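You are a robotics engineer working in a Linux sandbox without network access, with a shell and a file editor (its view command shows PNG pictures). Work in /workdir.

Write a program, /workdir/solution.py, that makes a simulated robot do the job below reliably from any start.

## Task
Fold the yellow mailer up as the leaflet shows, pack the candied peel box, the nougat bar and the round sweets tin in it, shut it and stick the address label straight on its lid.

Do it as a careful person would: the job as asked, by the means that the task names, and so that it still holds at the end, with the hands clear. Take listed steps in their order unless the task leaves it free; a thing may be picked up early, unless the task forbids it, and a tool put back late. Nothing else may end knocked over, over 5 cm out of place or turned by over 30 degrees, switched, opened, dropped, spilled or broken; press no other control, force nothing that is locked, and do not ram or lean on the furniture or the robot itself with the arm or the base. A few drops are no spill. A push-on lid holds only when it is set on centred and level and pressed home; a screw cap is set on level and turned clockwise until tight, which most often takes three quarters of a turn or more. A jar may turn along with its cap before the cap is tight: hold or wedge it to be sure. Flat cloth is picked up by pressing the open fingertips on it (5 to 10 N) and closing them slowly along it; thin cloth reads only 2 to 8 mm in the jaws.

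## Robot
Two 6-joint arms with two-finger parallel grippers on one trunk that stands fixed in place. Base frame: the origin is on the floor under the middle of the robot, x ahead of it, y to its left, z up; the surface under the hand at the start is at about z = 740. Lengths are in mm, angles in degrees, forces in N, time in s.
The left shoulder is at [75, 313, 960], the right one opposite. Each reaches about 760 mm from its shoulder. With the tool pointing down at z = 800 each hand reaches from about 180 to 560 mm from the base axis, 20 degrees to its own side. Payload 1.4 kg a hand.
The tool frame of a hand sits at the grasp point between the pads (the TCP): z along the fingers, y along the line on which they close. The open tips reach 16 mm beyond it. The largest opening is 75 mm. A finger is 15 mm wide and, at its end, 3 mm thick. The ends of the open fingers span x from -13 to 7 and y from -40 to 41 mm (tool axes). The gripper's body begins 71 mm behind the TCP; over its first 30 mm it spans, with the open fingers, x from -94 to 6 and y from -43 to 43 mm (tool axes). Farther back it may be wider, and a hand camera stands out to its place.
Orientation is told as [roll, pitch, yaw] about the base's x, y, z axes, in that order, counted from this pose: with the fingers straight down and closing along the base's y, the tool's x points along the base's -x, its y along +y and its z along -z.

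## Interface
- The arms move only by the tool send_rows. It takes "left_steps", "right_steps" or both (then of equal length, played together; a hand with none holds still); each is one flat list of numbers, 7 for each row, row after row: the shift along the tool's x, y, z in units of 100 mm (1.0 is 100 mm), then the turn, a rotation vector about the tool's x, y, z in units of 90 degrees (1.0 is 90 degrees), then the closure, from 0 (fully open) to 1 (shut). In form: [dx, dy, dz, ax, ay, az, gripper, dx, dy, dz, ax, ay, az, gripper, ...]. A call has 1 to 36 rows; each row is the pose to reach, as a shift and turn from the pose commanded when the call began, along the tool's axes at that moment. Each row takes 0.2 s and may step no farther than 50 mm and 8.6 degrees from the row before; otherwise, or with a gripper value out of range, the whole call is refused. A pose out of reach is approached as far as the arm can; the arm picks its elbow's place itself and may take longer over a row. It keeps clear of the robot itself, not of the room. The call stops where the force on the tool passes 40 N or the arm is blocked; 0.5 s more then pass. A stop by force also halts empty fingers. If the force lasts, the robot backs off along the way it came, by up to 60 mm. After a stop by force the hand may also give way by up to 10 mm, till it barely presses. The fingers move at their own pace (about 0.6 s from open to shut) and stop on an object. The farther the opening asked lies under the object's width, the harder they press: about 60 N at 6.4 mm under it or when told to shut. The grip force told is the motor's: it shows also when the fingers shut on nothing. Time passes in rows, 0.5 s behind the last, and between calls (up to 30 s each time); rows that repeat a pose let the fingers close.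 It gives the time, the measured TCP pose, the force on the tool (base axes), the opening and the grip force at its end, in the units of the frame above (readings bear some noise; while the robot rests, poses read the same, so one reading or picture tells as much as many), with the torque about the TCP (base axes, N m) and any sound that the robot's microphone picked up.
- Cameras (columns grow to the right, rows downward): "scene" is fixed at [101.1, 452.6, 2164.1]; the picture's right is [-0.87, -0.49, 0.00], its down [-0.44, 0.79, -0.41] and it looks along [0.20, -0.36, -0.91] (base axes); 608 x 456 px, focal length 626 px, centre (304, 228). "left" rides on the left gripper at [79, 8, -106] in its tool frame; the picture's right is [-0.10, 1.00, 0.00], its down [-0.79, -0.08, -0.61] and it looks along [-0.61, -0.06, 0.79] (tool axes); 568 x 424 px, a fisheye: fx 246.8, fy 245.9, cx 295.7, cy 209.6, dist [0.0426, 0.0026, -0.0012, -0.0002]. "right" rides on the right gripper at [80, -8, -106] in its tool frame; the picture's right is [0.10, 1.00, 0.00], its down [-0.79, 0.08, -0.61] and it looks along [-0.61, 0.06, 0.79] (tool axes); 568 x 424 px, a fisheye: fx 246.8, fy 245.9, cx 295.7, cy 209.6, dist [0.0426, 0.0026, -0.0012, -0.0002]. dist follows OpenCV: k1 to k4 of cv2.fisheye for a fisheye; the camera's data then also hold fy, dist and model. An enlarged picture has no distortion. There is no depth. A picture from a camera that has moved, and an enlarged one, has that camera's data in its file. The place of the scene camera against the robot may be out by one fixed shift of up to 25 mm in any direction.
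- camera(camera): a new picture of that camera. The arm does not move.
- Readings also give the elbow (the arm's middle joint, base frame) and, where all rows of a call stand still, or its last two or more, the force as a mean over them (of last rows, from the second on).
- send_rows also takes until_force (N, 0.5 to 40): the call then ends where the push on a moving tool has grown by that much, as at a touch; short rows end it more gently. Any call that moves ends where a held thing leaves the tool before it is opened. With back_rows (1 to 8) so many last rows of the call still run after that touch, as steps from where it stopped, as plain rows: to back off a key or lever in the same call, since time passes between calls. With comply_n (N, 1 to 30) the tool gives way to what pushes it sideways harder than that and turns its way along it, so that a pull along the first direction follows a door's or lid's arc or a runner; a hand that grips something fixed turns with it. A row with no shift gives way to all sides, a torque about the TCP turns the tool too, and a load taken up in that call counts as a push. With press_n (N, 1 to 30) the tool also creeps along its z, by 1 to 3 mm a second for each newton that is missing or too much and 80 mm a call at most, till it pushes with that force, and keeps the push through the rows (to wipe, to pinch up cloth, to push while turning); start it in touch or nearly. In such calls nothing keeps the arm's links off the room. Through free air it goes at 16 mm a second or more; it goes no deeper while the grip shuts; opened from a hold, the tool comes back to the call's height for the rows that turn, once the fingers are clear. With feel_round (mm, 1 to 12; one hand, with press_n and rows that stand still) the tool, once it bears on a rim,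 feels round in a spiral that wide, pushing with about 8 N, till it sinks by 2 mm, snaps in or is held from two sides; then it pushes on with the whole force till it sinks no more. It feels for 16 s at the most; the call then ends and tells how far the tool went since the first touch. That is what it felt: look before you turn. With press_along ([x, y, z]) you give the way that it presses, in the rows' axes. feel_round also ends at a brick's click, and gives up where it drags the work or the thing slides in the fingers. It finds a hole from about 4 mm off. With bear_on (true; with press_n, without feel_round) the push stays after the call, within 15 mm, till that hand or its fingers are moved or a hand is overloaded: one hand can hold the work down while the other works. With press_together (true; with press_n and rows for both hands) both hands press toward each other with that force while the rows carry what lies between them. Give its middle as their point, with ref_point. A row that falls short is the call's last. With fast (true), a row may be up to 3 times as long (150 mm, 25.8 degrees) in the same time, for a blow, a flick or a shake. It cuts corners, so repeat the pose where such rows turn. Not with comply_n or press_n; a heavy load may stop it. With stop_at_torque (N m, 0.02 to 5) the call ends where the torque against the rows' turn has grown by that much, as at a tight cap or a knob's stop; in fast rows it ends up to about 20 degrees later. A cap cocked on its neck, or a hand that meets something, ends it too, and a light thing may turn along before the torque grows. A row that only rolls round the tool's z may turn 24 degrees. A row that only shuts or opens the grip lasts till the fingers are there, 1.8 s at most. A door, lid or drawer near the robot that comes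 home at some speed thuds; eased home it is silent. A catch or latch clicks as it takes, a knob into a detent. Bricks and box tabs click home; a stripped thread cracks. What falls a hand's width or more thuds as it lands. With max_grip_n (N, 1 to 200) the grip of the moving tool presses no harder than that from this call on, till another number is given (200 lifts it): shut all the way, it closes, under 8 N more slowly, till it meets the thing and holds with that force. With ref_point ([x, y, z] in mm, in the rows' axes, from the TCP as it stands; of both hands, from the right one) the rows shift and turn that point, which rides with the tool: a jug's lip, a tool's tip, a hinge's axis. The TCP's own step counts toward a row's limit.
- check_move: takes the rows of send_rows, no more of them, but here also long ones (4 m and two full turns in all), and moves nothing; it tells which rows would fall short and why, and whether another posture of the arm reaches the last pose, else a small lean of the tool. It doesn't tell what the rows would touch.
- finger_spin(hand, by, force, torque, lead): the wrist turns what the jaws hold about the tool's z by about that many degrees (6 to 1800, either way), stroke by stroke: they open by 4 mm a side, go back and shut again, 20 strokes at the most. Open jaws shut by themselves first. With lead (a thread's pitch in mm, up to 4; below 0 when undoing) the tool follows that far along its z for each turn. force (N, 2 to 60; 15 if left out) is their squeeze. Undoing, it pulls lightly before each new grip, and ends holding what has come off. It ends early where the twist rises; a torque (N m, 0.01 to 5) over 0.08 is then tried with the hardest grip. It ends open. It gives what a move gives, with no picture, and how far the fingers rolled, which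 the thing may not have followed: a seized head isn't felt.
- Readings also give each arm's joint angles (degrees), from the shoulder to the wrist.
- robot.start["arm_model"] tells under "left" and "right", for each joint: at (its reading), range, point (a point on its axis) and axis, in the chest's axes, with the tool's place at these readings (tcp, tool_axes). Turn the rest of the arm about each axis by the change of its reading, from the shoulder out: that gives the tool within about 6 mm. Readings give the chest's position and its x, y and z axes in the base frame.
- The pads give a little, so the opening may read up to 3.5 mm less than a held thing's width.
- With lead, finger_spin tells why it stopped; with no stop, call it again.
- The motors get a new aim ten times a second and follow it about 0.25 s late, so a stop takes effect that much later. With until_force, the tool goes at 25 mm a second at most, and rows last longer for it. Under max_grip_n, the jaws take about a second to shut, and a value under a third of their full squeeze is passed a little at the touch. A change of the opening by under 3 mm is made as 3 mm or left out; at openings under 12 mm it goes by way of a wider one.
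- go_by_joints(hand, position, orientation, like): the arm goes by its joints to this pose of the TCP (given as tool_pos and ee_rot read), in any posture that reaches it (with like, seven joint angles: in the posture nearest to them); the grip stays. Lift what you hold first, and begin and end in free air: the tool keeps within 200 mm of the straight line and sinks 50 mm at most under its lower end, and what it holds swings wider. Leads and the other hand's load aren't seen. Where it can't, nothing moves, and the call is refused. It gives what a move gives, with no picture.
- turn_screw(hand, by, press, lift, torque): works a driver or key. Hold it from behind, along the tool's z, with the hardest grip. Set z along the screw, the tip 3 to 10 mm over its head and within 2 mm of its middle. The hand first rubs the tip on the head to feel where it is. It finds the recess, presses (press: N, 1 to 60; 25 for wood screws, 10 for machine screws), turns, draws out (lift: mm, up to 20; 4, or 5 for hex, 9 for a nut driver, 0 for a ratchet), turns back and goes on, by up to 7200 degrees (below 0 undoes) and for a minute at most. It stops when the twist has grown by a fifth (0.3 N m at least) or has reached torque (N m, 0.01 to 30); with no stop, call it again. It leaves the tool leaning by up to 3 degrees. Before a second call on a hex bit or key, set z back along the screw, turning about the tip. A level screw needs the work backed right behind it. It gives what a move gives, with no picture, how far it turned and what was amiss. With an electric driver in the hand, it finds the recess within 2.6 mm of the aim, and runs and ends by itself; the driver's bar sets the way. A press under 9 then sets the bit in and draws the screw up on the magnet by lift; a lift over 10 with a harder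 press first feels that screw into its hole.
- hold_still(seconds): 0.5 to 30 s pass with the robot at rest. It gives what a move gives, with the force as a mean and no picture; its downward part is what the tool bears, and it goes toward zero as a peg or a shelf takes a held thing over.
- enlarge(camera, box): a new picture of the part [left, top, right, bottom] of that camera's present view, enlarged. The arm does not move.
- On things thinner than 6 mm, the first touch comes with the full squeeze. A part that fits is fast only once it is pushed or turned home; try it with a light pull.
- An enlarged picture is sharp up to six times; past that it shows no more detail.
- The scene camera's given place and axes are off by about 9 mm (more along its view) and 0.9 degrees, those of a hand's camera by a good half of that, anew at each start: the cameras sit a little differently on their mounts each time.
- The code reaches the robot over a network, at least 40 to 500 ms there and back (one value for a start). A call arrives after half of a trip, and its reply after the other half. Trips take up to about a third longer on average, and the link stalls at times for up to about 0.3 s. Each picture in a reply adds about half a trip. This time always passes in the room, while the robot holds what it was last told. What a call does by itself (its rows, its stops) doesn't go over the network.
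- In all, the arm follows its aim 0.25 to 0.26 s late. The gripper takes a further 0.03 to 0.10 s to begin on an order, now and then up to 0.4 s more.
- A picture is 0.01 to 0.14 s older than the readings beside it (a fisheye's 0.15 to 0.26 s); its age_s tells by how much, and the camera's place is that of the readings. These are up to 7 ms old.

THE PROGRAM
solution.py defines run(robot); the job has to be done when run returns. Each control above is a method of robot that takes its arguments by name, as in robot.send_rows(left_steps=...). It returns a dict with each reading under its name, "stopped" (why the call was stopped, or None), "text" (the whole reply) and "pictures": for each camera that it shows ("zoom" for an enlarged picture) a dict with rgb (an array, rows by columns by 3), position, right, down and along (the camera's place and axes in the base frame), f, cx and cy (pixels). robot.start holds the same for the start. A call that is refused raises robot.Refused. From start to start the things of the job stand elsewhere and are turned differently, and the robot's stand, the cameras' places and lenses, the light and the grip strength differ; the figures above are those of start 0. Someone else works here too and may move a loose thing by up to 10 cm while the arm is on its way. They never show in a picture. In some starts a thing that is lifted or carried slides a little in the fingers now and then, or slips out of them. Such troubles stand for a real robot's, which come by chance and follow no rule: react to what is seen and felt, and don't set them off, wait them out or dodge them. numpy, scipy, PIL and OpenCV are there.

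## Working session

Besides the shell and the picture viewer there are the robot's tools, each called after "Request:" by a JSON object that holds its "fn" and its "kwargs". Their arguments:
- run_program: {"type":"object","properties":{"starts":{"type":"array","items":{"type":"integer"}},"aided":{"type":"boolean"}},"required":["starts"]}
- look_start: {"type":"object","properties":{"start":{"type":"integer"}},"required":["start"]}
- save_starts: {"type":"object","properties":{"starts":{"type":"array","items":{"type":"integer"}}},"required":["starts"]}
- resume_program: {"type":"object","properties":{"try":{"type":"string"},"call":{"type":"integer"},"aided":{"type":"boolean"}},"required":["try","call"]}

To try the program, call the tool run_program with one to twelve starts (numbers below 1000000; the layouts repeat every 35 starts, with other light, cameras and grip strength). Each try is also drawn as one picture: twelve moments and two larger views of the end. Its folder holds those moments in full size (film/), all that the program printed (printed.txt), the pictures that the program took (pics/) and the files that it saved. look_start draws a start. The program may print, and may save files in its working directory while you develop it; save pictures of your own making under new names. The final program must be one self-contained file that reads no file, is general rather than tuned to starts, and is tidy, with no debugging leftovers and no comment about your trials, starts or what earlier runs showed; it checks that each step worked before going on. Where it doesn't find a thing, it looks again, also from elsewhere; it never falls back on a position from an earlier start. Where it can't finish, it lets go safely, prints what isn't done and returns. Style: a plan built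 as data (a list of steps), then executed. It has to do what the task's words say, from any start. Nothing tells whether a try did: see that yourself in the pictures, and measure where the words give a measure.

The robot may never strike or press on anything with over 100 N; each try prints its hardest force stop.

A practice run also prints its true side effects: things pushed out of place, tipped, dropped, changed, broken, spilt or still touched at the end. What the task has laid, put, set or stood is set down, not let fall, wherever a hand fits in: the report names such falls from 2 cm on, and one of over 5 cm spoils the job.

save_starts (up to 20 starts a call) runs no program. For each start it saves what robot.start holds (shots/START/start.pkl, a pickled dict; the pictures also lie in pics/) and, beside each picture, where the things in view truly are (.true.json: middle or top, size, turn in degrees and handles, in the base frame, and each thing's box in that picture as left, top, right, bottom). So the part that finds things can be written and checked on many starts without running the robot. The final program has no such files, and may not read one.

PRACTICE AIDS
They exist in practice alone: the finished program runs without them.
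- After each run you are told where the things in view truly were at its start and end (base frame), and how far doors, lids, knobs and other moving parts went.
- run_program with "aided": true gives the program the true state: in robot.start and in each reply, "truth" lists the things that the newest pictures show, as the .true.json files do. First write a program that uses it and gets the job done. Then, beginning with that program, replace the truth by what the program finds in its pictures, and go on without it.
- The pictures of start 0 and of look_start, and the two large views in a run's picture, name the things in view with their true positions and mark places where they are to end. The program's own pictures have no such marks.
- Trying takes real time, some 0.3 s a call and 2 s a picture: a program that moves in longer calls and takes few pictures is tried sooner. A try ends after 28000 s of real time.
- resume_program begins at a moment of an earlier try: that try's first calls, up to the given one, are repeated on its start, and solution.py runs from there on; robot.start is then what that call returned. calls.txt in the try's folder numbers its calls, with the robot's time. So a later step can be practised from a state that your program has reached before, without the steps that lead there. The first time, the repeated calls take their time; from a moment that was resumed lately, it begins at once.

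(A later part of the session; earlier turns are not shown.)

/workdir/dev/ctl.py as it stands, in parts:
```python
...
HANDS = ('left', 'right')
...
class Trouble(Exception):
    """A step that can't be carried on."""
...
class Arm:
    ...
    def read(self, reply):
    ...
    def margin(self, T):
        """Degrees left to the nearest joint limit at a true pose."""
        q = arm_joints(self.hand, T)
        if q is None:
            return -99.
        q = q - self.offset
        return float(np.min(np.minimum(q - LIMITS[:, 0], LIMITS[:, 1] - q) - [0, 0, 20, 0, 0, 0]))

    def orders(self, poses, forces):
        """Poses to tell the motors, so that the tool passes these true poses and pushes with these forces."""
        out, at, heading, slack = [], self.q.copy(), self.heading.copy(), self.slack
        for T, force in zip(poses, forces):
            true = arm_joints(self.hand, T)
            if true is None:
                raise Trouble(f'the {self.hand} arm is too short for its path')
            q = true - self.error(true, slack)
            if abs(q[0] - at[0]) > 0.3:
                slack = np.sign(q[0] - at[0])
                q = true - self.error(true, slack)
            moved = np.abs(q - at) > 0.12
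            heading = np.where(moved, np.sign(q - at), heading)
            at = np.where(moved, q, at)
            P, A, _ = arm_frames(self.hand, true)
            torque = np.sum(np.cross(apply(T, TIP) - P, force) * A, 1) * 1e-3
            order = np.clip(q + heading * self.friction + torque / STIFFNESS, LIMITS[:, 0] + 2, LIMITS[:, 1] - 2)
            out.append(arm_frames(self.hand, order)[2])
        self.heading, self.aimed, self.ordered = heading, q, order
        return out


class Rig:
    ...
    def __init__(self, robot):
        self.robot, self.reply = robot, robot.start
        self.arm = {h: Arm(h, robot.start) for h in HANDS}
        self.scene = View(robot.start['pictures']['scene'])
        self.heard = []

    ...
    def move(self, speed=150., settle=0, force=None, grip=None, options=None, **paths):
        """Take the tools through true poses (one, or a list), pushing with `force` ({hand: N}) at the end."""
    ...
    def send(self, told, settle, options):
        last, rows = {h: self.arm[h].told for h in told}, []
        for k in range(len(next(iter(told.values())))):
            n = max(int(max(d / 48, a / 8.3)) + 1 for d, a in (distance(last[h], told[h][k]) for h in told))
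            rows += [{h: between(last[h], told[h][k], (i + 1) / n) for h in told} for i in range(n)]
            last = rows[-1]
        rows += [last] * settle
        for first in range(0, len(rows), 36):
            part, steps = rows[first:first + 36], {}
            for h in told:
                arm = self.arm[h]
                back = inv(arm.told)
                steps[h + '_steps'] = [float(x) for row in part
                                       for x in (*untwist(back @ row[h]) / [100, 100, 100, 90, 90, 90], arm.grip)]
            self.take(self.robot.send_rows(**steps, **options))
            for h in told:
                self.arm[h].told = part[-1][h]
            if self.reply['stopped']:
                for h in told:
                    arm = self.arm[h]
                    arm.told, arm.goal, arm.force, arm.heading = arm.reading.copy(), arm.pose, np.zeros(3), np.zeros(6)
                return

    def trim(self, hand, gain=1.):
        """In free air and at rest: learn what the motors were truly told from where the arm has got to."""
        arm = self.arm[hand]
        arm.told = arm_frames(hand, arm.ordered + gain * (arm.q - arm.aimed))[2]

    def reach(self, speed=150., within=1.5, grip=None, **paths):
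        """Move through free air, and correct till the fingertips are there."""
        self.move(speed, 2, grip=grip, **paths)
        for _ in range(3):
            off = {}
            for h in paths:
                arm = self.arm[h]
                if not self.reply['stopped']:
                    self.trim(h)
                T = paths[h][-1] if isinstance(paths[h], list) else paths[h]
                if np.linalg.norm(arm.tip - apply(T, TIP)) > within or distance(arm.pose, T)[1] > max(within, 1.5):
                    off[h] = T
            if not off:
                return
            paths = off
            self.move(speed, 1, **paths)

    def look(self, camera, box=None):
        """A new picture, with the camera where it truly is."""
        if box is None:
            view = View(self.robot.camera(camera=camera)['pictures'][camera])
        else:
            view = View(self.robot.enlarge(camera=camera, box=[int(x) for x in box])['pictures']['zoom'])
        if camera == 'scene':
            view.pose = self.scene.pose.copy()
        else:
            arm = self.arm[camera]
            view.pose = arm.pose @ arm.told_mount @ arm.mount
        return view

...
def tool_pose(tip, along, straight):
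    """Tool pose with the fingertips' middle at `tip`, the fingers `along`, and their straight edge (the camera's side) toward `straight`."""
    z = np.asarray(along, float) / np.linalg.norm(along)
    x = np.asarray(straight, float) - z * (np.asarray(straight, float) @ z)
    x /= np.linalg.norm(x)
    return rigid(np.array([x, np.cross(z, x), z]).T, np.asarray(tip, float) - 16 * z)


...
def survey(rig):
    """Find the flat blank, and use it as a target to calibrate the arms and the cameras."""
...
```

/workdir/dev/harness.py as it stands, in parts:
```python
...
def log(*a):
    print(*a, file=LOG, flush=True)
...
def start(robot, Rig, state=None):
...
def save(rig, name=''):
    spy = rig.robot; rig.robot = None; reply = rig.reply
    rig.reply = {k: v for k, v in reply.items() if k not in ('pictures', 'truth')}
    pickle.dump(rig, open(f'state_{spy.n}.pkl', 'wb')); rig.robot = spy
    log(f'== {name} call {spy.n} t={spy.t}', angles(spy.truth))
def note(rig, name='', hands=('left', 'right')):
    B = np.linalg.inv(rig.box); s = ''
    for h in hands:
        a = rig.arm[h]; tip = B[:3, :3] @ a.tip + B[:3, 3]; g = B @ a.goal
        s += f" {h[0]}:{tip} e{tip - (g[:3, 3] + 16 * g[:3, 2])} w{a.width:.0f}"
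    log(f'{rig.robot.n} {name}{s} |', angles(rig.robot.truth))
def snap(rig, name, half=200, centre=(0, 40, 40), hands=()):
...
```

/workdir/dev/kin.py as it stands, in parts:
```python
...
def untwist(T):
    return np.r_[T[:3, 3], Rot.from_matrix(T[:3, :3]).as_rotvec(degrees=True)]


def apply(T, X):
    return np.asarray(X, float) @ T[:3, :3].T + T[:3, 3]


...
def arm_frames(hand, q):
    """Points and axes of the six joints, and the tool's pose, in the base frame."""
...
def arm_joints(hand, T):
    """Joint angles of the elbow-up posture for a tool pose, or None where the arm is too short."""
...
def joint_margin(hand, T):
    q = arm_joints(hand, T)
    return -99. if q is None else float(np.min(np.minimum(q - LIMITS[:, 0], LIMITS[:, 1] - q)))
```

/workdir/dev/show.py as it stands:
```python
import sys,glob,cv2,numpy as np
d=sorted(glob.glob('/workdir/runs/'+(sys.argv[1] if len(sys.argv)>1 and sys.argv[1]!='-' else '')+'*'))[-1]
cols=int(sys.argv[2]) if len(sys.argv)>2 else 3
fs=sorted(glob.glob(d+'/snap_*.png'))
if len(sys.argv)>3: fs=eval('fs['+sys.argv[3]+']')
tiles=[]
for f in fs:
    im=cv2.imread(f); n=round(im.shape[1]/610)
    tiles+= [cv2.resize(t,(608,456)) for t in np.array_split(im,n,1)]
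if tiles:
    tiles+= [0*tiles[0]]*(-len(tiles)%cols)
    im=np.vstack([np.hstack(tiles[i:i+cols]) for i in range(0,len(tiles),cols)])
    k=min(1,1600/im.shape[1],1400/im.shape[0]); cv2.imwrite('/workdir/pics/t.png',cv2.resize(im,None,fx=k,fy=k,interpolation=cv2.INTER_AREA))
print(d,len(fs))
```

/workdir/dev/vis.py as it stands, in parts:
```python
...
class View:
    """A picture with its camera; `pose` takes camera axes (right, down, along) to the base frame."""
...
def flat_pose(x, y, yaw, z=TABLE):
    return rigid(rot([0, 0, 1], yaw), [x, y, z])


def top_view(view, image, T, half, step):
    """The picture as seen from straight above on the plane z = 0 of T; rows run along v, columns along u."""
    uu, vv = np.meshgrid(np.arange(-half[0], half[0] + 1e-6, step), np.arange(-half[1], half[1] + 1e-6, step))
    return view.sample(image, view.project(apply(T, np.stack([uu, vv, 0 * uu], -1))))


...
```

View /workdir/pics/t.png

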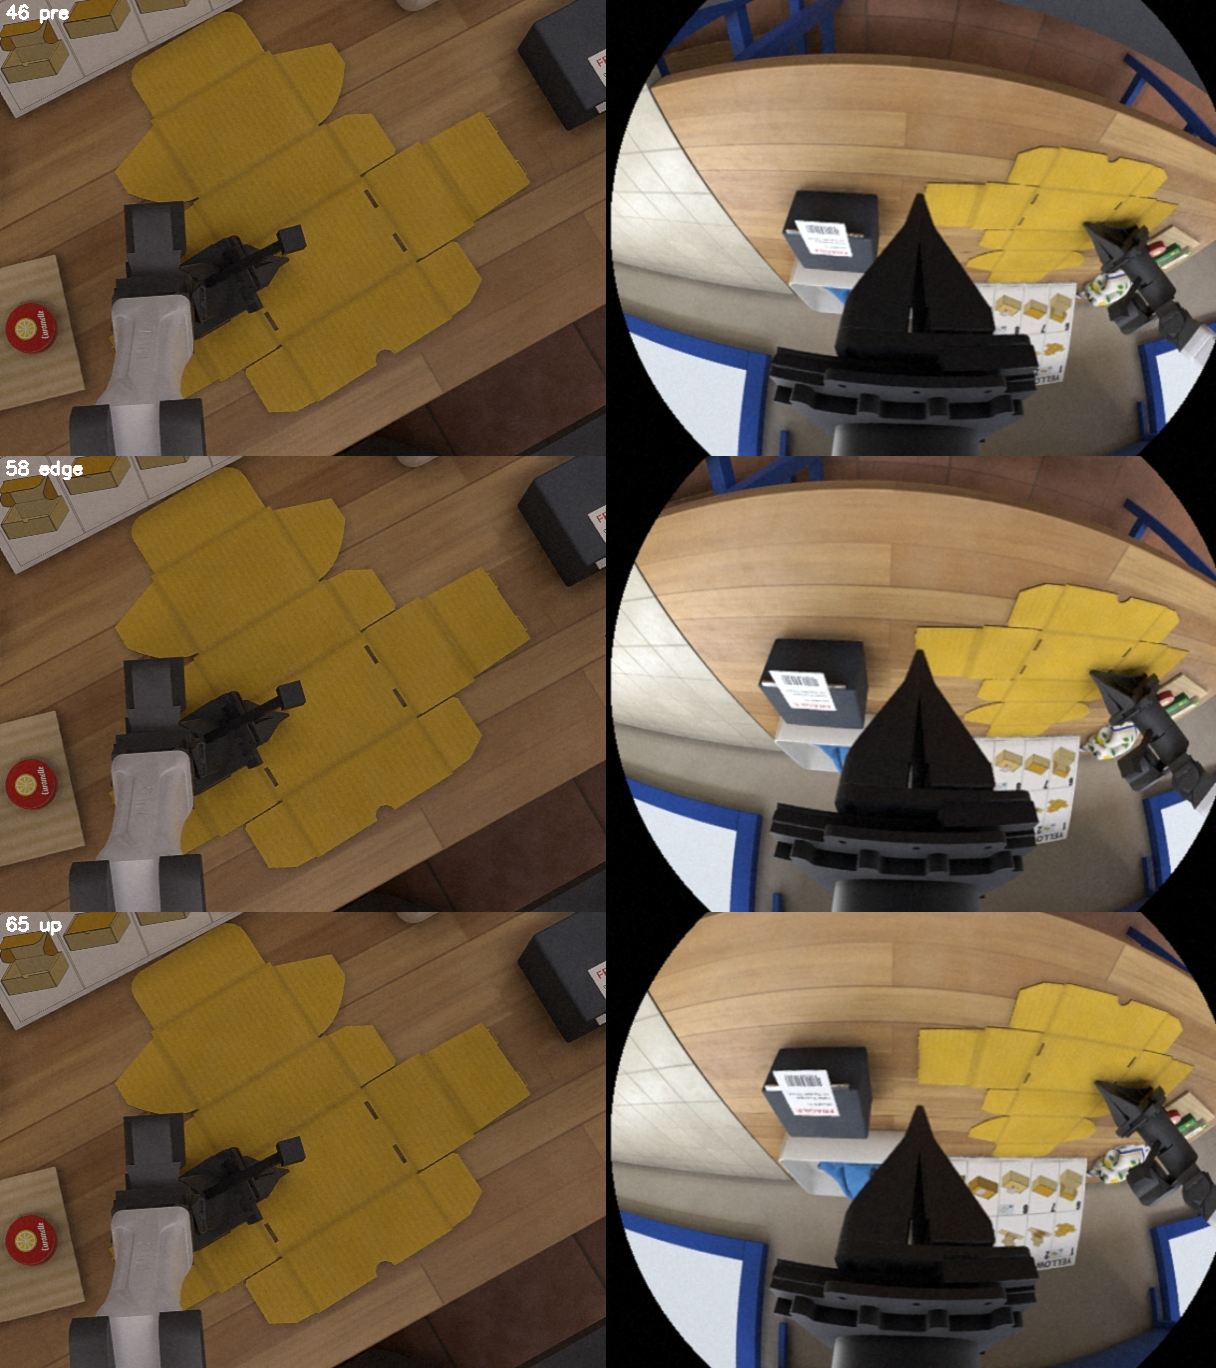

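```bash
cd /workdir
cat > /tmp/b.py <<'EOF'
import sys,pickle; sys.path.insert(0,'dev')
from ctl import *
ims=[]
for s in (0,7,3,6):
    v=View(pickle.load(open(f'shots/{s}/start.pkl','rb'))['pictures']['scene'])
    im=top_view(v,v.rgb,flat_pose(50,0,-90,893),(500,150),1.25)[::-1,:,::-1].copy()
    for x in range(-100,201,50): cv2.putText(im,str(x),(0,int((200-x)/1.25)+4),0,.4,(0,255,255)); [cv2.circle(im,(int((500+y)/1.25),int((200-x)/1.25)),1,(0,255,0),-1) for y in range(-500,501,50)]
    ims.append(im)
cv2.imwrite('pics/t.png',np.vstack([np.hstack(ims[:2]),np.hstack(ims[2:])]))
EOF
python3 /tmp/b.py
cat > solution.py <<'EOF'
import sys; sys.path.insert(0,'/workdir/dev')
from ctl import *
from harness import *
def run(robot):
    rig=start(robot,Rig,('007',35))
    try:
        rng=np.random.default_rng(0); out=[]
        def check(**tg):
            kw={}
            for h,Ts in tg.items():
                kw[h+'_steps']=[float(x) for T in Ts for x in (*untwist(inv(rig.arm[h].told)@T)/[100,100,100,90,90,90],1)]
            return rig.robot._r.check_move(**kw)['text']
        W=lambda tip,al,st: tool_pose(tip,al,st)
        rig.reach(right=W([380,-200,800],[0,0,-1],[-1,0,0]),grip={'right':1})
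        for i in range(120):
            az=rng.uniform(-20,100); lean=rng.uniform(0,70); spin=rng.uniform(-180,180)
            R=rot([0,0,1],az)@rot([0,-1,0],lean)@rot([0,0,1],spin)
            y=rng.uniform(-250,50); z=rng.uniform(745,830)
            Ts=[W([x,y,z],R@[0,0,-1],R@[-1,0,0]) for x in range(420,150,-15)]
            Ts=[T for T in Ts if joint_margin('right',T)>3]
            if len(Ts)<6: continue
            try: t=check(right=Ts)
            except robot.Refused as e: t='refused '+str(e)
            out.append(('body',Ts,t))
        pickle.dump(out,open('out.pkl','wb'))
        for i in range(100):
            Ts={}
            for h in HANDS:
                s=SIDE[h]
                for k in range(100):
                    R=rot([0,0,s],rng.uniform(20,110))@rot([0,-1,0],rng.uniform(0,45))@rot([0,0,1],rng.uniform(-180,180))
                    x=rng.uniform(370,430); z=rng.uniform(750,810)
                    Ts[h]=[W([x,-s*y,z],R@[0,0,-1],R@[-1,0,0]) for y in range(200,-40,-8)]
                    if min(joint_margin(h,T) for T in Ts[h][::5])>3: break
            try: t=check(**Ts)
            except robot.Refused as e: t='refused '+str(e)
            out.append(('arms',Ts,t))
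        pickle.dump(out,open('out.pkl','wb'))
    except Exception:
        log(traceback.format_exc())
EOF
```

```text
(no output)
```

Request:
{"fn": "resume_program", "kwargs": {"try": "007_start14", "call": 35}}

```text
start 14: the program ran to its end; ended at 150 s after 176 calls; force stops 0; side effects: none; picture: runs/008_start14/film.png
truly, at the start (base frame, mm): yellow mailer middle [435.0, -54.0, 741.0], turned -87.0 degrees; candied peel box middle [536.0, 330.0, 757.0], turned -19.0 degrees; yellow mailer inside top [439.0, -54.0, 743.0], turned -87.0 degrees; nougat bar middle [556.0, 408.0, 757.0], turned -12.0 degrees; round sweets tin middle [516.0, 253.0, 757.0], turned -15.0 degrees; address label middle [438.0, -421.0, 815.0], turned -90.0 degrees; yellow mailer right front ear middle [352.0, -168.0, 741.0], turned to -0.0 degrees (shut 90.0, open 0.0); yellow mailer front wall middle [345.0, -59.0, 741.0], turned to 0.0 degrees (shut 90.0, open 0.0); yellow mailer right outer wall middle [442.0, -179.0, 741.0], turned to -0.0 degrees (shut 90.0, open 0.0); yellow mailer right wall top middle [444.0, -219.0, 741.0], turned to 0.0 degrees (shut 90.0, open 0.0); yellow mailer left front ear middle [340.0, 50.0, 741.0], turned to -0.0 degrees (shut 90.0, open 0.0); yellow mailer right inner wall middle [446.0, -258.0, 741.0], turned to 0.0 degrees (shut 90.0, open 0.0); yellow mailer right back ear middle [530.0, -158.0, 741.0], turned to 0.0 degrees (shut 90.0, open 0.0); yellow mailer back wall middle [525.0, -49.0, 741.0], turned to -0.0 degrees (shut 90.0, open 0.0); yellow mailer left outer wall middle [428.0, 70.0, 741.0], turned to -0.0 degrees (shut 90.0, open 0.0); yellow mailer left wall top middle [426.0, 110.0, 741.0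], turned to 0.0 degrees (shut 90.0, open 0.0)
truly, at the end (base frame, mm): yellow mailer middle [435.0, -54.0, 741.0], turned -87.0 degrees; candied peel box middle [536.0, 330.0, 757.0], turned -19.0 degrees; yellow mailer inside top [439.0, -54.0, 743.0], turned -87.0 degrees; nougat bar middle [556.0, 408.0, 757.0], turned -12.0 degrees; round sweets tin middle [516.0, 253.0, 757.0], turned -15.0 degrees; address label middle [438.0, -421.0, 815.0], turned -90.0 degrees; yellow mailer right front ear middle [352.0, -168.0, 741.0], turned to -0.0 degrees (shut 90.0, open 0.0); yellow mailer right outer wall middle [442.0, -179.0, 741.0], turned to -0.0 degrees (shut 90.0, open 0.0); yellow mailer right wall top middle [444.0, -219.0, 741.0], turned to 0.0 degrees (shut 90.0, open 0.0); yellow mailer right inner wall middle [446.0, -258.0, 741.0], turned to 0.0 degrees (shut 90.0, open 0.0); yellow mailer front wall middle [345.0, -59.0, 741.0], turned to 0.0 degrees (shut 90.0, open 0.0); yellow mailer right back ear middle [530.0, -158.0, 741.0], turned to 0.0 degrees (shut 90.0, open 0.0); yellow mailer back wall middle [525.0, -49.0, 741.0], turned to -0.0 degrees (shut 90.0, open 0.0); label feeder middle [481.0, -421.0, 777.0], turned -90.0 degrees; yellow mailer right lid wing middle [619.0, -148.0, 741.0], turned to 0.0 degrees (shut 90.0, open 0.0); yellow mailer left front ear middle [340.0, 50.0, 741.0], turned to -0.0 degrees (shut 90.0, open 0.0)
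truly, parts that move: yellow mailer right front ear turns from 90 (shut) to 0 (open) degrees: -0 at the start, -0 to -0 on the way, -0 at the end; yellow mailer front wall turns from 90 (shut) to 0 (open) degrees: 0 at the start, 0 to 0 on the way, 0 at the end; yellow mailer right outer wall turns from 90 (shut) to 0 (open) degrees: -0 at the start, -0 to -0 on the way, -0 at the end; yellow mailer right wall top turns from 90 (shut) to 0 (open) degrees: 0 at the start, 0 to 0 on the way, 0 at the end; yellow mailer left front ear turns from 90 (shut) to 0 (open) degrees: -0 at the start, -0 to -0 on the way, -0 at the end; yellow mailer right inner wall turns from 90 (shut) to 0 (open) degrees: 0 at the start, 0 to 0 on the way, 0 at the end; yellow mailer right back ear turns from 90 (shut) to 0 (open) degrees: 0 at the start, 0 to 0 on the way, 0 at the end; yellow mailer back wall turns from 90 (shut) to 0 (open) degrees: -0 at the start, -0 to -0 on the way, -0 at the end
```

```bash
cd /workdir; d=$(ls -d runs/* | tail -1); echo $d; cat $d/log.txt; python3 - <<EOF
import pickle
o=pickle.load(open('$d/out.pkl','rb'))
print(len(o))
for k,T,t in o[:4]+o[-5:]: print(k,t[:420])
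EOF
```

```text
runs/008_start14
172
body right hand would fall short: row 14, 15, 16, 17, 18 (row 14: the arm would meet the robot's body; short by 4.0 mm and 0.0 degrees; no clear posture reaches the last pose from here)
body right hand would fall short: row 7, 8, 9, 10, 11, 12, 13, 14, 15, 16, 17, 18 (row 7: the arm would meet the robot's body; short by 5.0 mm and 0.0 degrees; no clear posture reaches the last pose from here)
body right hand would fall short: row 17, 18 (row 17: the arm would meet the robot's body; short by 14.0 mm and 0.0 degrees; no clear posture reaches the last pose from here)
body every row is in reach
arms every row is in reach
arms left hand would fall short: row 25, 26, 27 (row 25: the arm would meet the other arm; short by 6.0 mm and 0.0 degrees; another posture of the arm reaches the last pose)
right hand would fall short: row 26, 27 (row 26: the arm would meet the other arm; short by 8.0 mm and 0.0 degrees; another posture of the arm reaches the last pose)
arms left hand would fall short: row 27, 28, 29 (row 27: the arm would meet the other arm; short by 7.0 mm and 0.0 degrees; another posture of the arm reaches the last pose)
right hand would fall short: row 28, 29 (row 28: the arm would meet the other arm; short by 8.0 mm and 0.0 degrees; another posture of the arm reaches the last pose)
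arms left hand would fall short: row 18, 19, 20 (row 18: the arm would meet the other arm; short by 5.0 mm and 0.0 degrees; another posture of the arm reaches the last pose)
right hand would fall short: row 19, 20 (row 19: the arm would meet the other arm; short by 9.0 mm and 0.0 degrees; another posture of the arm reaches the last pose)
arms left hand would fall short: row 21 (row 21: the arm would meet the other arm; short by 4.0 mm and 0.0 degrees; another posture of the arm reaches the last pose)
```

View /workdir/pics/t.png

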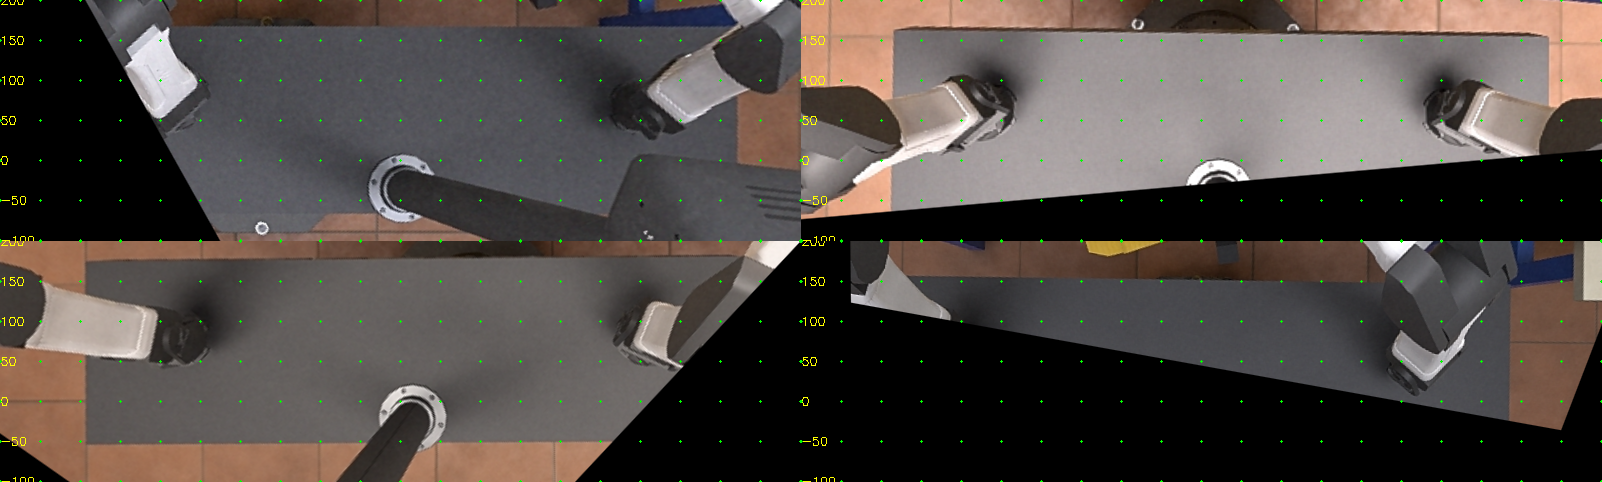

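```bash
cd /workdir; cat > dev/geo.py <<'EOF'
"""Dev only: surface points of the gripper and wrist, card panels, clearances."""
from ctl import *
from scipy.spatial import cKDTree, ConvexHull
def finger_pts(width):
    P=[]
    for d in np.r_[0:70:3,76]:
        z=16-d; xl=np.interp(d,[0,48,67,76],[-6,-56,-95,-95]); t=np.interp(d,[0,10,28,45,68,76],[2.2,4,8,14,25,27])
        for x in np.linspace(xl,6,int((6-xl)/4)+2):
            for s in (-1,1):
                P+=[(x,s*width/2,z),(x,s*(width/2+t),z)]
                if x in (xl,6): P+=[(x,s*(width/2+k*t),z) for k in (.25,.5,.75)]
    return np.array(P)
def boxpts(lo,hi,step=7):
    ax=[np.linspace(a,b,int((b-a)/step)+2) for a,b in zip(lo,hi)]
    G=np.stack(np.meshgrid(*ax),-1).reshape(-1,3)
    return G[((G==lo)|(G==hi)).any(1)]
def cyl(a,b,r,step=9):
    a,b=np.array(a,float),np.array(b,float); d=(b-a)/np.linalg.norm(b-a); e=np.cross(d,[.3,.5,.81]); e/=np.linalg.norm(e); f=np.cross(d,e)
    ring=[np.cos(t)*e+np.sin(t)*f for t in np.linspace(0,6.283,int(6.283*r/step)+2)]
    return np.array([a+(b-a)*s+r*q for s in np.linspace(0,1,int(np.linalg.norm(b-a)/step)+2) for q in ring]+[c+r*k*q for c in (a,b) for k in (.3,.65) for q in ring[::2]])
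_c={}
def gripper_pts(hand,width,cam=True):
    k=(hand,round(width),cam)
    if k not in _c:
        s=SIDE[hand]; w=max(43,width/2+27)
        P=[finger_pts(width),boxpts([-95,-w,-68],[6,w,-60]),boxpts([-95,-43,-88],[6,43,-68]),cyl([-44,0,-88],[-44,0,-145],29)]
        if cam: P+=[cyl([-15,0,-123],[80,-8*s,-123],6),boxpts([72,-8*s-14,-132],[102,-8*s+14,-102])]
        _c[k]=np.vstack(P)
    return _c[k]
def arm_pts(hand,T,width=0,cam=True):
    q=arm_joints(hand,T); P,A,_=arm_frames(hand,q)
    W=P[4]; z=T[:3,2]
    out=[apply(T,gripper_pts(hand,width,cam)),cyl(W+22*z,W-35*z,30),cyl(W-30*A[4],W+ 55*SIDE[hand]*-A[4],30),cyl(P[3]-35*A[3],P[3]+35*A[3],31),cyl(P[3],W,28)]
    up=np.cross(A[2],P[3]-P[2]); up/=np.linalg.norm(up)
    out.append(cyl(P[2]-45*up,P[3],26,14))
    return np.vstack(out)
def deck_dist(X):
    lo,hi=np.array([-80,-410,850]),np.array([160,410,893])
    return np.linalg.norm(np.maximum(np.maximum(lo-X,X-hi),0),axis=1)
def arms_dist(A,B):
    d,i=cKDTree(A).query(B); k=d.argmin(); return d[k],i[k],k
EOF
cat > /tmp/c.py <<'EOF'
import sys,pickle,re; sys.path.insert(0,'dev')
from geo import *
np.set_printoptions(suppress=True,linewidth=200,precision=0)
o=pickle.load(open('runs/008_start14/out.pkl','rb'))
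nb=0
for k,Ts,t in o:
    m=re.search(r'\(row (\d+): ([^;]*);',t)
    if k=='body':
        if m and 'body' in m[2]:
            i=int(m[1])-1
            if i==0: continue
            r=[]
            for T in Ts[i-1:i+1]:
                X=arm_pts('right',T); d=deck_dist(X); r.append(round(d.min()))
            nb+=1
            if nb<40: print(r,apply(inv(T),X[d.argmin()]),X[d.argmin()],round(arm_joints('right',T)[2]),end=' | ')
        elif not m: print('ok',round(deck_dist(arm_pts('right',Ts[-1])).min()),end=' | ')
print()
for k,Ts,t in o:
    m=[int(a) for a,b in re.findall(r'\(row (\d+): ([^;]*);',t) if 'other' in b]
    if k=='arms':
        if 'refused' in t or ('short' in t and not m): continue
        i=min(m)-1 if m else len(Ts['left'])-1
        A,B=arm_pts('left',Ts['left'][i]),arm_pts('right',Ts['right'][i]); d,a,b=arms_dist(A,B)
        print('hit' if m else 'ok',round(d),apply(inv(Ts['left'][i]),A[a]),apply(inv(Ts['right'][i]),B[b]),end=' | ')
EOF
python3 /tmp/c.py | tr -s ' ' | sed 's/\.//g'
```

```text
[0, 0] [-95 -27 -60] [ 158 -342 854] 165 | [7, 1] [ -16 12 -185] [ 161 -147 891] 166 | [0, 0] [ -2 20 -41] [159 -38 851] 122 | ok 17 | [0, 0] [ -73 3 -137] [159 33 870] 126 | [0, 0] [-68 36 -68] [ 160 -103 870] 161 | [0, 0] [-37 0 -14] [ 155 -206 852] 164 | [0, 0] [ -60 24 -137] [ 157 -126 859] 159 | [9, 2] [ -15 8 -201] [ 161 -119 895] 157 | [3, 0] [-82 43 -68] [160 15 890] 148 | [13, 1] [ -68 -18 -177] [ 161 -368 890] 165 | [3, 0] [-95 23 -88] [157 44 853] 119 | [0, 0] [-50 13 -26] [ 151 -219 851] 160 | [0, 0] [ -60 24 -112] [158 43 867] 140 | [0, 0] [ 6 18 -38] [159 46 855] 123 | [9, 0] [-95 36 -88] [158 26 858] 118 | [0, 0] [ 6 -20 -41] [160 -75 857] 148 | [11, 0] [ -71 11 -129] [160 -53 892] 140 | [0, 0] [ 80 -13 -120] [ 114 -256 891] 164 | [0, 0]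 [-74 20 -41] [152 68 852] 99 | [0, 0] [ -2 23 -47] [ 160 -190 851] 157 | [33, 23] [ 46 -3 -129] [181 -40 840] 147 | [0, 0] [ -6 -10 -17] [ 159 -243 850] 160 | [0, 0] [ 36 -9 -120] [157 -85 890] 167 | [20, 7] [-14 43 -88] [167 -36 847] 145 | [0, 0] [-34 0 -11] [159 -97 852] 150 | [0, 0] [ -70 14 -185] [159 -50 858] 151 | ok 0 | [2, 0] [ 6 30 -64] [160 -24 876] 150 | [17, 6] [-95 3 -88] [164 -82 845] 152 | [0, 0] [ 6 27 -60] [ 160 -101 857] 142 | ok 49 | [6, 0] [-95 36 -88] [157 -25 870] 143 | [2, 0] [-68 43 -68] [160 -74 854] 147 | [0, 0] [-95 27 -60] [ 157 -173 855] 164 | [0, 0] [-87 23 -47] [ 158 -190 889] 168 | [0, 0] [ -1 10 -88] [160 -26 857] 115 | [2, 0] [ 6 13 -26] [ 159 -119 866] 141 | [7, 0] [-95 36 -68] [158 2 850] 129 | [16, 3] [-21 43 -88] [ 162 -212 847] 171 | ok 5 | [0, 0] [ -2 25 -53] [158 -76 852] 141 | [0, 0] [-62 17 -35] [ 155 -177 852] 156 | ok 39 | ok 0 | ok 31 | ok 99 | ok 0 | ok 7 | 
hit 2 [ 84 5 -102] [-95 17 -88] | ok 1 [ 6 6 -50] [ 6 -24 -50] | hit 0 [6 0 1] [ 6 -13 -26] | hit 1 [ 6 -36 -60] [ -2 20 -41] | hit 1 [ 102 -0 -114] [ -73 3 -137] | hit 1 [-81 -21 -44] [-61 21 -44] | ok 1 [-41 -23 -60] [-82 43 -64] | hit 0 [ 6 3 10] [-40 0 -41] | ok 0 [-28 -23 -88] [-95 -23 -81] | ok 0 [-68 9 -38] [ 6 5 -41] | hit 0 [-10 -27 -60] [ 6 -10 -26] | hit 1 [ 6 -5 -20] [-8 0 4] | ok 0 [ 6 36 -60] [ 6 -17 -35] | hit 1 [-88 23 -60] [ 6 23 -88] | ok 1 [ 6 21 -44] [ -6 -27 -60] | hit 3 [-95 -25 -53] [-14 43 -88] | ok 1 [ 71 9 -117] [-48 -17 -88] | hit 2 [-95 43 -88] [-69 21 -44] | ok 0 [-28 20 -41] [-60 0 -53] | ok 0 [-55 -30 -60] [-39 -12 -23] | ok 1 [-25 -9 -14] [-21 -43 -75] | hit 0 [ -1 10 -68] [-55 43 -64] | hit 4 [-82 -43 -88] [-56 -15 -32] | ok 0 [-16 8 -11] [-67 20 -41] | hit 1 [ -79 -21 -156] [ 102 -16 -126] | ok 1 [-28 23 -60] [-2 -0 -5] | ok 0 [ -1 -30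 -68] [-17 -20 -41] | ok 2 [ -51 -9 -245] [ 23 -9 -262] | ok 0 [-49 14 -29] [-28 -43 -81] | hit 1 [-68 -43 -81] [ 6 23 -47] | hit 1 [-14 -17 -88] [-88 43 -60] | ok 1 [-14 30 -60] [ 6 -17 -64] | hit 1 [ 6 -23 -47] [ -1 43 -68] | hit 1 [-74 10 -41] [ 6 30 -75] | ok 1 [ -39 36 -251] [ -37 -29 -201] | ok 0 [ -2 27 -60] [-41 -36 -60] | hit 1 [-87 0 -53] [-88 23 -88] | ok 0 [ -17 10 -129] [-21 18 -88] | hit 1 [ -73 3 -121] [ 72 -5 -132] | ok 0 [-21 0 -32] [-34 -3 -60] | ok 0 [-95 -30 -60] [-48 -36 -88] | ok 1 [-44 23 -47] [ 2 -15 -32] | hit 0 [-25 -18 -38] [-33 -10 -17] | ok 1 [-35 28 -88] [ 72 -11 -108] | ok 1 [-72 27 -60] [-55 -10 -68] | ok 1 [-13 25 -53] [ -1 -17 -88] | hit 1 [-87 23 -47] [-77 24 -50] | ok 1 [ 6 23 -47] [-60 0 -38] | hit 0 [ 6 23 -88] [ 6 6 -47] | ok 1 [ -35 28 -104] [ 84 0 -102] | ok 0 [-52 15 -32] [-17 -18 -38] | ok 0 [ -49 -29 -104] [-41 -43 -68] | ok 2 [-49 -18 -38] [ 6 43 -64] | ok 0 [ -6 -13 -26] [-25 -27 -60] | ok 1 [ 39 -0 -260] [ -10 -1 -235] | hit 0 [ 6 -7 -29] [-24 11 -20] | ok 1 [-38 24 -50] [ -7 -43 -68] | ok 0 [-13 -0 -60] [ -2 13 -26] | hit 0 [-40 -11 -20] [-21 20 -41] | ok 0 [ -75 8 -222] [ -18 6 -212] | hit 1 [ -1 -36 -68] [-75 10 -68] | ok 0 [-34 -0 -11] [-28 36 -68] | ok 0 [-17 -20 -41] [ -1 43 -68] | ok 2 [ 96 11 -102] [-52 3 -88] | hit 1 [ 102 22 -120] [ 29 2 -123] | hit 0 [-10 0 -14] [-21 0 -60] | ok 1 [-21 -23 -68] [-34 10 -88] | ok 0 [-13 0 -35] [-21 -23 -68] | ok 1 [ -25 -8 -141] [ 45 -10 -120] | ok 1 [-88 36 -60] [-75 3 -60] | hit 0 [-79 -0 -60] [-14 10 -68] | hit 1 [-93 18 -50] [ 6 30 -60] | ok 1 [-21 17 -60] [ 6 9 -38] | ok 0 [ 20 -2 -120] [-21 30 -60] | ok 0 [-20 8 -11] [-45 -25 -53] | ok 0 [-14 23 -68] [ -19 -15 -129] | ok 0 [ 84 22 -102] [-37 -4 -88] | ok 2 [ -1 -23 -88] [ 72 -16 -114] | hit 2 [-79 27 -60] [ 6 36 -88] | hit 1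 [-88 -3 -88] [-34 36 -88] | ok 1 [ 46 1 -127] [ -25 -22 -112] | hit 1 [ 90 -0 -102] [-41 43 -68] | hit 0 [-64 18 -38] [-87 -23 -47] | ok 1 [-34 43 -64] [ 6 -25 -53] | ok 0 [-37 -0 -38] [-18 24 -50] | ok 0 [ -74 3 -250] [ -66 -31 -233] | hit 0 [ 6 3 13] [-6 0 16] | ok 0 [-14 -10 -88] [-34 -3 -88] | hit 1 [-82 -43 -75] [-95 0 -53] | ok 1 [ -1 -17 -68] [ 78 -22 -102] | hit 1 [-95 -30 -88] [-14 43 -60] | hit 6 [-95 -10 -68] [ 84 6 -102] | hit 9 [-82 43 -60] [ 6 14 -29] | ok 0 [-36 11 -20] [-9 -7 -8] | hit 1 [-75 -23 -60] [ 6 30 -75] | ok 1 [-28 43 -75] [-22 -9 -14] | hit 1 [-57 -0 -50] [ 6 14 -29] | hit 0 [-5 4 7] [6 3 7] | hit 10 [-95 -6 -53] [ 6 43 -64] | hit 0 [-71 -0 -47] [-62 4 -35] | 
```

```bash
cd /workdir
python3 - <<'EOF'
s=open('dev/ctl.py').read()
s=s.replace('''    def look(self, camera''','''    def route(self, hand, *poses):
        """Poses on the way through these ones, with the joints turning evenly between them."""
        joints = [arm_joints(hand, T) for T in (self.arm[hand].goal, *poses)]
        if any(q is None for q in joints):
            raise Trouble(f'the {hand} arm is too short for its path')
        return [arm_frames(hand, a + (b - a) * t)[2] for a, b in zip(joints, joints[1:]) for t in np.linspace(0, 1, 9)[1:]]

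    def look(self, camera''')
s=s.replace('''            if self.reply['stopped']:
                for h in told:
                    arm = self.arm[h]
                    arm.told, arm.goal, arm.force, arm.heading = arm.reading.copy(), arm.pose, np.zeros(3), np.zeros(6)
                return
''','''            short = [h for h in told if self.reply['stopped'] or f'{h} hand out of reach' in self.reply['text']]
            for h in short:
                arm = self.arm[h]
                arm.told, arm.goal, arm.force, arm.heading = arm.reading.copy(), arm.pose, np.zeros(3), np.zeros(6)
                arm.ordered = arm.aimed = arm.q.copy()
            if short:
                return
''').replace('''                if not self.reply['stopped']:
                    self.trim(h)
''','''                self.trim(h)
''')
s=s.replace("LIMITS[:, 0] + 2, LIMITS[:, 1] - 2","LIMITS[:, 0] + 4, LIMITS[:, 1] - 4")
open('dev/ctl.py','w').write(s)
EOF
cat > solution.py <<'EOF'
import sys; sys.path.insert(0,'/workdir/dev')
from ctl import *
from harness import *
def run(robot):
    rig=start(robot,Rig,('007',35))
    try:
        B=rig.box
        P=lambda tip,along,st: B@tool_pose(tip,along,st)
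        hold=lambda z: P([-50,30,z],[0.5,0,-0.83],[0,-1,0])
        def F(v,z,lean=20): return P([65,v,z],[0,np.sin(np.radians(lean)),-np.cos(np.radians(lean))],[1,0,0])
        log(rig.arm['right'].margin(F(-140,30)),rig.arm['left'].margin(hold(3)))
        rig.reach(left=rig.route('left',hold(100),hold(30)),right=rig.route('right',F(-140,100),F(-140,20)),grip={'left':1,'right':1}); note(rig,'over')
        rig.move(40,2,left=hold(0)); note(rig,'hold',['left'])
        rig.move(40,2,left=hold(0),force={'left':[0,0,-8]}); note(rig,'hold',['left'])
        save(rig,'hold')
        for z in (6,3,0,-3):
            rig.move(30,1,right=F(-140,z)); note(rig,f'z{z}',['right'])
        for v in (-132,-125,-118,-110):
            rig.move(30,1,right=F(v,-2)); note(rig,f'v{v}',['right'])
        snap(rig,'edge',hands=['right']); save(rig,'edge')
        for z in (3,8,14,20,30):
            rig.move(30,1,right=F(-106,z)); note(rig,f'z{z}',['right'])
        snap(rig,'up',hands=['right']); save(rig,'up')
    except Exception:
        log(traceback.format_exc())
EOF
```

```text
(no output)
```

Request:
{"fn": "resume_program", "kwargs": {"try": "007_start14", "call": 35, "aided": true}}

```text
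start 14: the program ran to its end; ended at 109 s after 23 calls; force stops 0; side effects: parcel is still touched; picture: runs/009_start14/film.png
truly, at the start (base frame, mm): yellow mailer middle [435.0, -54.0, 741.0], turned -87.0 degrees; candied peel box middle [536.0, 330.0, 757.0], turned -19.0 degrees; yellow mailer inside top [439.0, -54.0, 743.0], turned -87.0 degrees; nougat bar middle [556.0, 408.0, 757.0], turned -12.0 degrees; round sweets tin middle [516.0, 253.0, 757.0], turned -15.0 degrees; address label middle [438.0, -421.0, 815.0], turned -90.0 degrees; yellow mailer right front ear middle [352.0, -168.0, 741.0], turned to -0.0 degrees (shut 90.0, open 0.0); yellow mailer front wall middle [345.0, -59.0, 741.0], turned to 0.0 degrees (shut 90.0, open 0.0); yellow mailer right outer wall middle [442.0, -179.0, 741.0], turned to -0.0 degrees (shut 90.0, open 0.0); yellow mailer right wall top middle [444.0, -219.0, 741.0], turned to 0.0 degrees (shut 90.0, open 0.0); yellow mailer left front ear middle [340.0, 50.0, 741.0], turned to -0.0 degrees (shut 90.0, open 0.0); yellow mailer right inner wall middle [446.0, -258.0, 741.0], turned to 0.0 degrees (shut 90.0, open 0.0); yellow mailer right back ear middle [530.0, -158.0, 741.0], turned to 0.0 degrees (shut 90.0, open 0.0); yellow mailer back wall middle [525.0, -49.0, 741.0], turned to -0.0 degrees (shut 90.0, open 0.0); yellow mailer left outer wall middle [428.0, 70.0, 741.0], turned to -0.0 degrees (shut 90.0, open 0.0); yellow mailer left wall top middle [426.0, 110.0, 741.0], turned to 0.0 degrees (shut 90.0, open 0.0)
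truly, at the end (base frame, mm): yellow mailer middle [441.0, -56.0, 741.0], turned -83.0 degrees; candied peel box middle [536.0, 330.0, 757.0], turned -19.0 degrees; yellow mailer inside top [445.0, -56.0, 743.0], turned -83.0 degrees; nougat bar middle [556.0, 408.0, 757.0], turned -12.0 degrees; round sweets tin middle [516.0, 253.0, 757.0], turned -15.0 degrees; address label middle [438.0, -421.0, 815.0], turned -90.0 degrees; yellow mailer front wall middle [351.0, -66.0, 742.0], turned to -0.0 degrees (shut 90.0, open 0.0); yellow mailer left outer wall middle [427.0, 68.0, 742.0], turned to 0.0 degrees (shut 90.0, open 0.0); yellow mailer left back ear middle [517.0, 62.0, 742.0], turned to 0.0 degrees (shut 90.0, open 0.0); yellow mailer right front ear middle [365.0, -174.0, 742.0], turned to 0.0 degrees (shut 90.0, open 0.0); yellow mailer back wall middle [531.0, -46.0, 741.0], turned to -0.0 degrees (shut 90.0, open 0.0); yellow mailer left wall top middle [422.0, 108.0, 742.0], turned to -0.0 degrees (shut 90.0, open 0.0); yellow mailer left front ear middle [340.0, 42.0, 742.0], turned to 0.0 degrees (shut 90.0, open 0.0); yellow mailer right outer wall middle [455.0, -180.0, 741.0], turned to -0.0 degrees (shut 90.0, open 0.0); yellow mailer left inner wall middle [418.0, 147.0, 742.0], turned to -0.0 degrees (shut 90.0, open 0.0); yellow mailer left lid wing middle [607.0, 68.0, 742.0], turned to 0.0 degrees (shut 90.0, open 0.0)
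truly, parts that move: yellow mailer right front ear turns from 90 (shut) to 0 (open) degrees: -0 at the start, -0 to -0 on the way, 0 at the end; yellow mailer front wall turns from 90 (shut) to 0 (open) degrees: 0 at the start, 0 to 0 on the way, -0 at the end; yellow mailer right outer wall turns from 90 (shut) to 0 (open) degrees: -0 at the start, -0 to -0 on the way, -0 at the end; yellow mailer right wall top turns from 90 (shut) to 0 (open) degrees: 0 at the start, 0 to 0 on the way, 0 at the end; yellow mailer left front ear turns from 90 (shut) to 0 (open) degrees: -0 at the start, -0 to -0 on the way, 0 at the end; yellow mailer right inner wall turns from 90 (shut) to 0 (open) degrees: 0 at the start, 0 to 0 on the way, 0 at the end; yellow mailer right back ear turns from 90 (shut) to 0 (open) degrees: 0 at the start, 0 to 0 on the way, 0 at the end; yellow mailer back wall turns from 90 (shut) to 0 (open) degrees: -0 at the start, -0 to -0 on the way, -0 at the end
```

```bash
cd /workdir; python3 dev/show.py - 2; cat $(ls -d runs/* | tail -1)/log.txt
```

```text
/workdir/runs/009_start14 2
16.43623680996825 53.12247369797434
39 over l:[-50.7  29.1  29.4] e[-0.7 -0.9 -0.6] w0 r:[  56.8 -132.6   23.8] e[-8.2  7.4  3.8] w0 | box=[435.0, -54.0, 741.0],-87.0,t0
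40 hold l:[-50.1  30.8   2.6] e[-0.1  0.8  2.6] w0 | box=[435.0, -54.0, 741.0],-87.0,t0
41 hold l:[-51.1  32.3  -0.2] e[-1.1  2.3 -0.2] w0 | box=[435.0, -54.0, 741.0],-87.0,t0
== hold call 41 t=88.2 box=[435.0, -54.0, 741.0],-87.0,t0
42 z6 r:[  65.1 -139.2    6.4] e[0.1 0.8 0.4] w0 | box=[435.0, -54.0, 741.0],-87.0,t0
43 z3 r:[  64.4 -139.2    4.7] e[-0.6  0.8  1.7] w0 | box=[435.0, -54.0, 741.0],-87.0,t0
44 z0 r:[  64.4 -139.2    2.6] e[-0.6  0.8  2.6] w0 | box=[435.0, -54.0, 741.0],-87.0,t0
45 z-3 r:[  64.5 -139.4    2.3] e[-0.5  0.6  5.3] w0 | box=[435.0, -54.0, 741.0],-87.0,t0
46 v-132 r:[  60.6 -127.5    3.1] e[-4.4  4.5  5.1] w0 | box=[435.0, -54.0, 741.0],-87.0,t0
47 v-125 r:[  61.9 -126.7    2.5] e[-3.1 -1.7  4.5] w0 | box=[435.0, -54.0, 741.0],-87.0,t0
48 v-118 r:[  62.2 -126.4    2.4] e[-2.8 -8.4  4.4] w0 | box=[435.0, -54.0, 741.0],-87.0,t0
49 v-110 r:[  62.7 -126.     2.1] e[ -2.3 -16.    4.1] w0 | box=[435.0, -54.0, 741.0],-87.0,t0
51 edge l:[-51.1  32.6  -0.3] e[-1.1  2.6 -0.3] w0 r:[  62.7 -126.     2.1] e[ -2.3 -16.    4.1] w0 | box=[435.0, -54.0, 741.0],-87.0,t0
== edge call 51 t=99.7 box=[435.0, -54.0, 741.0],-87.0,t0
52 z3 r:[  67.9 -117.5    4.8] e[  2.9 -11.5   1.8] w0 | box=[440.0, -56.0, 741.0],-84.0,t0
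53 z8 r:[ 56.3 -96.3  14.9] e[-8.7  9.7  6.9] w0 | box=[441.0, -56.0, 741.0],-83.0,t0
54 z14 r:[  62.8 -102.2   17.4] e[-2.2  3.8  3.4] w0 | box=[441.0, -56.0, 741.0],-83.0,t0
55 z20 r:[  63.8 -104.1   21.9] e[-1.2  1.9  1.9] w0 | box=[441.0, -56.0, 741.0],-83.0,t0
56 z30 r:[ 55.4 -95.5  39.3] e[-9.6 10.5  9.3] w0 | box=[441.0, -56.0, 741.0],-83.0,t0
58 up l:[-51.1  35.    0.1] e[-1.1  5.   0.1] w0 r:[ 55.4 -95.5  39.3] e[-9.6 10.5  9.3] w0 | box=[441.0, -56.0, 741.0],-83.0,t0
== up call 58 t=107.8 box=[441.0, -56.0, 741.0],-83.0,t0
```

View /workdir/pics/t.png

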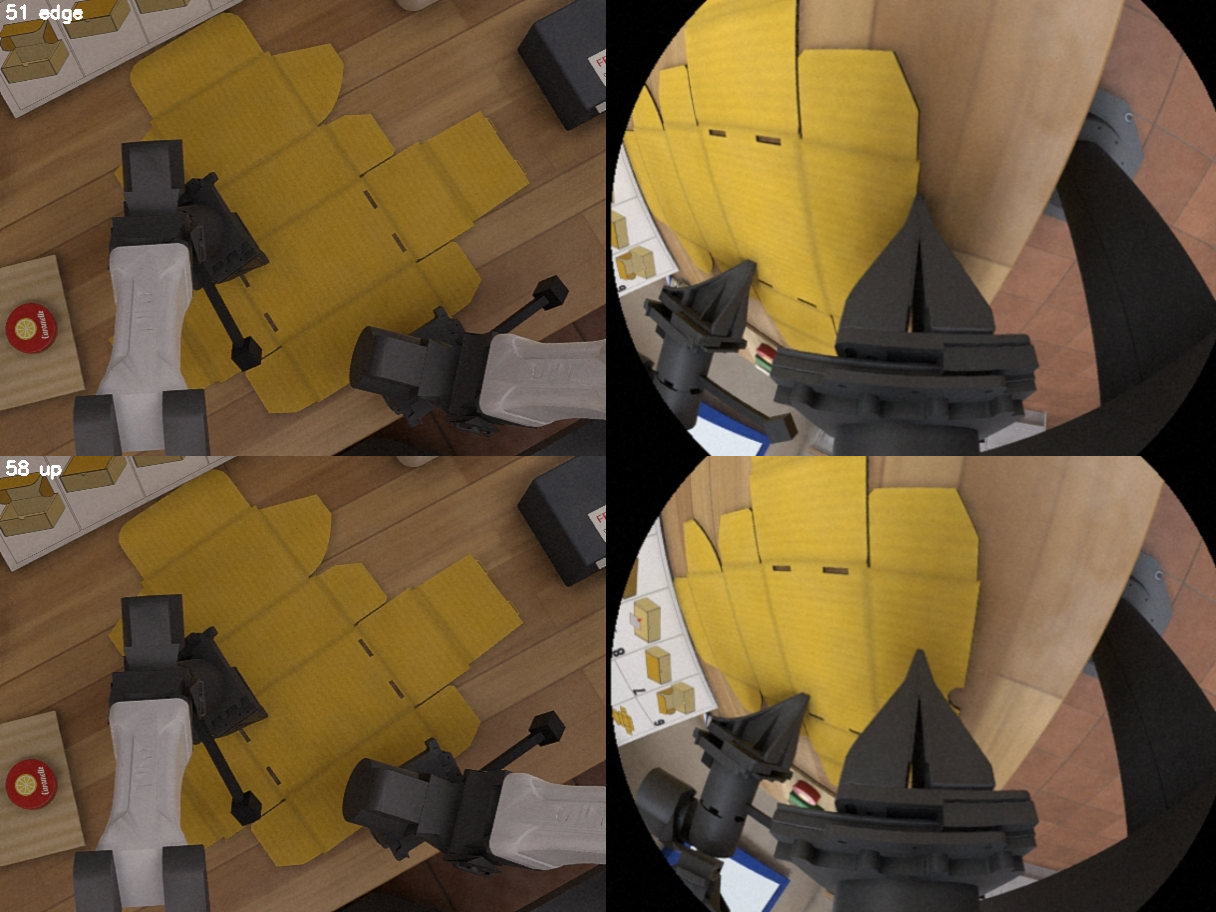

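```bash
cd /workdir; cat > solution.py <<'EOF'
import sys; sys.path.insert(0,'/workdir/dev')
from ctl import *
from harness import *
def run(robot):
    rig=start(robot,Rig)
    try:
        rng=np.random.default_rng(0); out=[]
        first={h:rig.arm[h].told.copy() for h in HANDS}
        for posture in ([10,10,120,25,90,0],[20,35,85,45,100,20],[15,55,50,55,75,-30],[20,20,120,-5,80,60],[15,45,90,-10,110,0]):
            q={h:np.array(posture,float) for h in HANDS}
            for k in range(14):
                told={}
                for h in HANDS:
                    a=rig.arm[h]; q0=arm_joints(h,a.told)
                    q[h]=np.array(posture)+rng.uniform(-4,4,6) if k<8 else q[h]+rng.choice([-1,1,1],6)*0.6
                    n=10 if k==0 else (2 if k<8 else 1)
                    told[h]=[arm_frames(h,q0+(q[h]-q0)*(i+1)/n)[2] for i in range(n)]
                rig.send(told,2,{})
                out.append({h:(rig.arm[h].told.copy(),rig.arm[h].q.copy()) for h in HANDS})
        pickle.dump((first,out),open('out.pkl','wb'))
    except Exception:
        log(traceback.format_exc())
EOF
```

```text
(no output)
```

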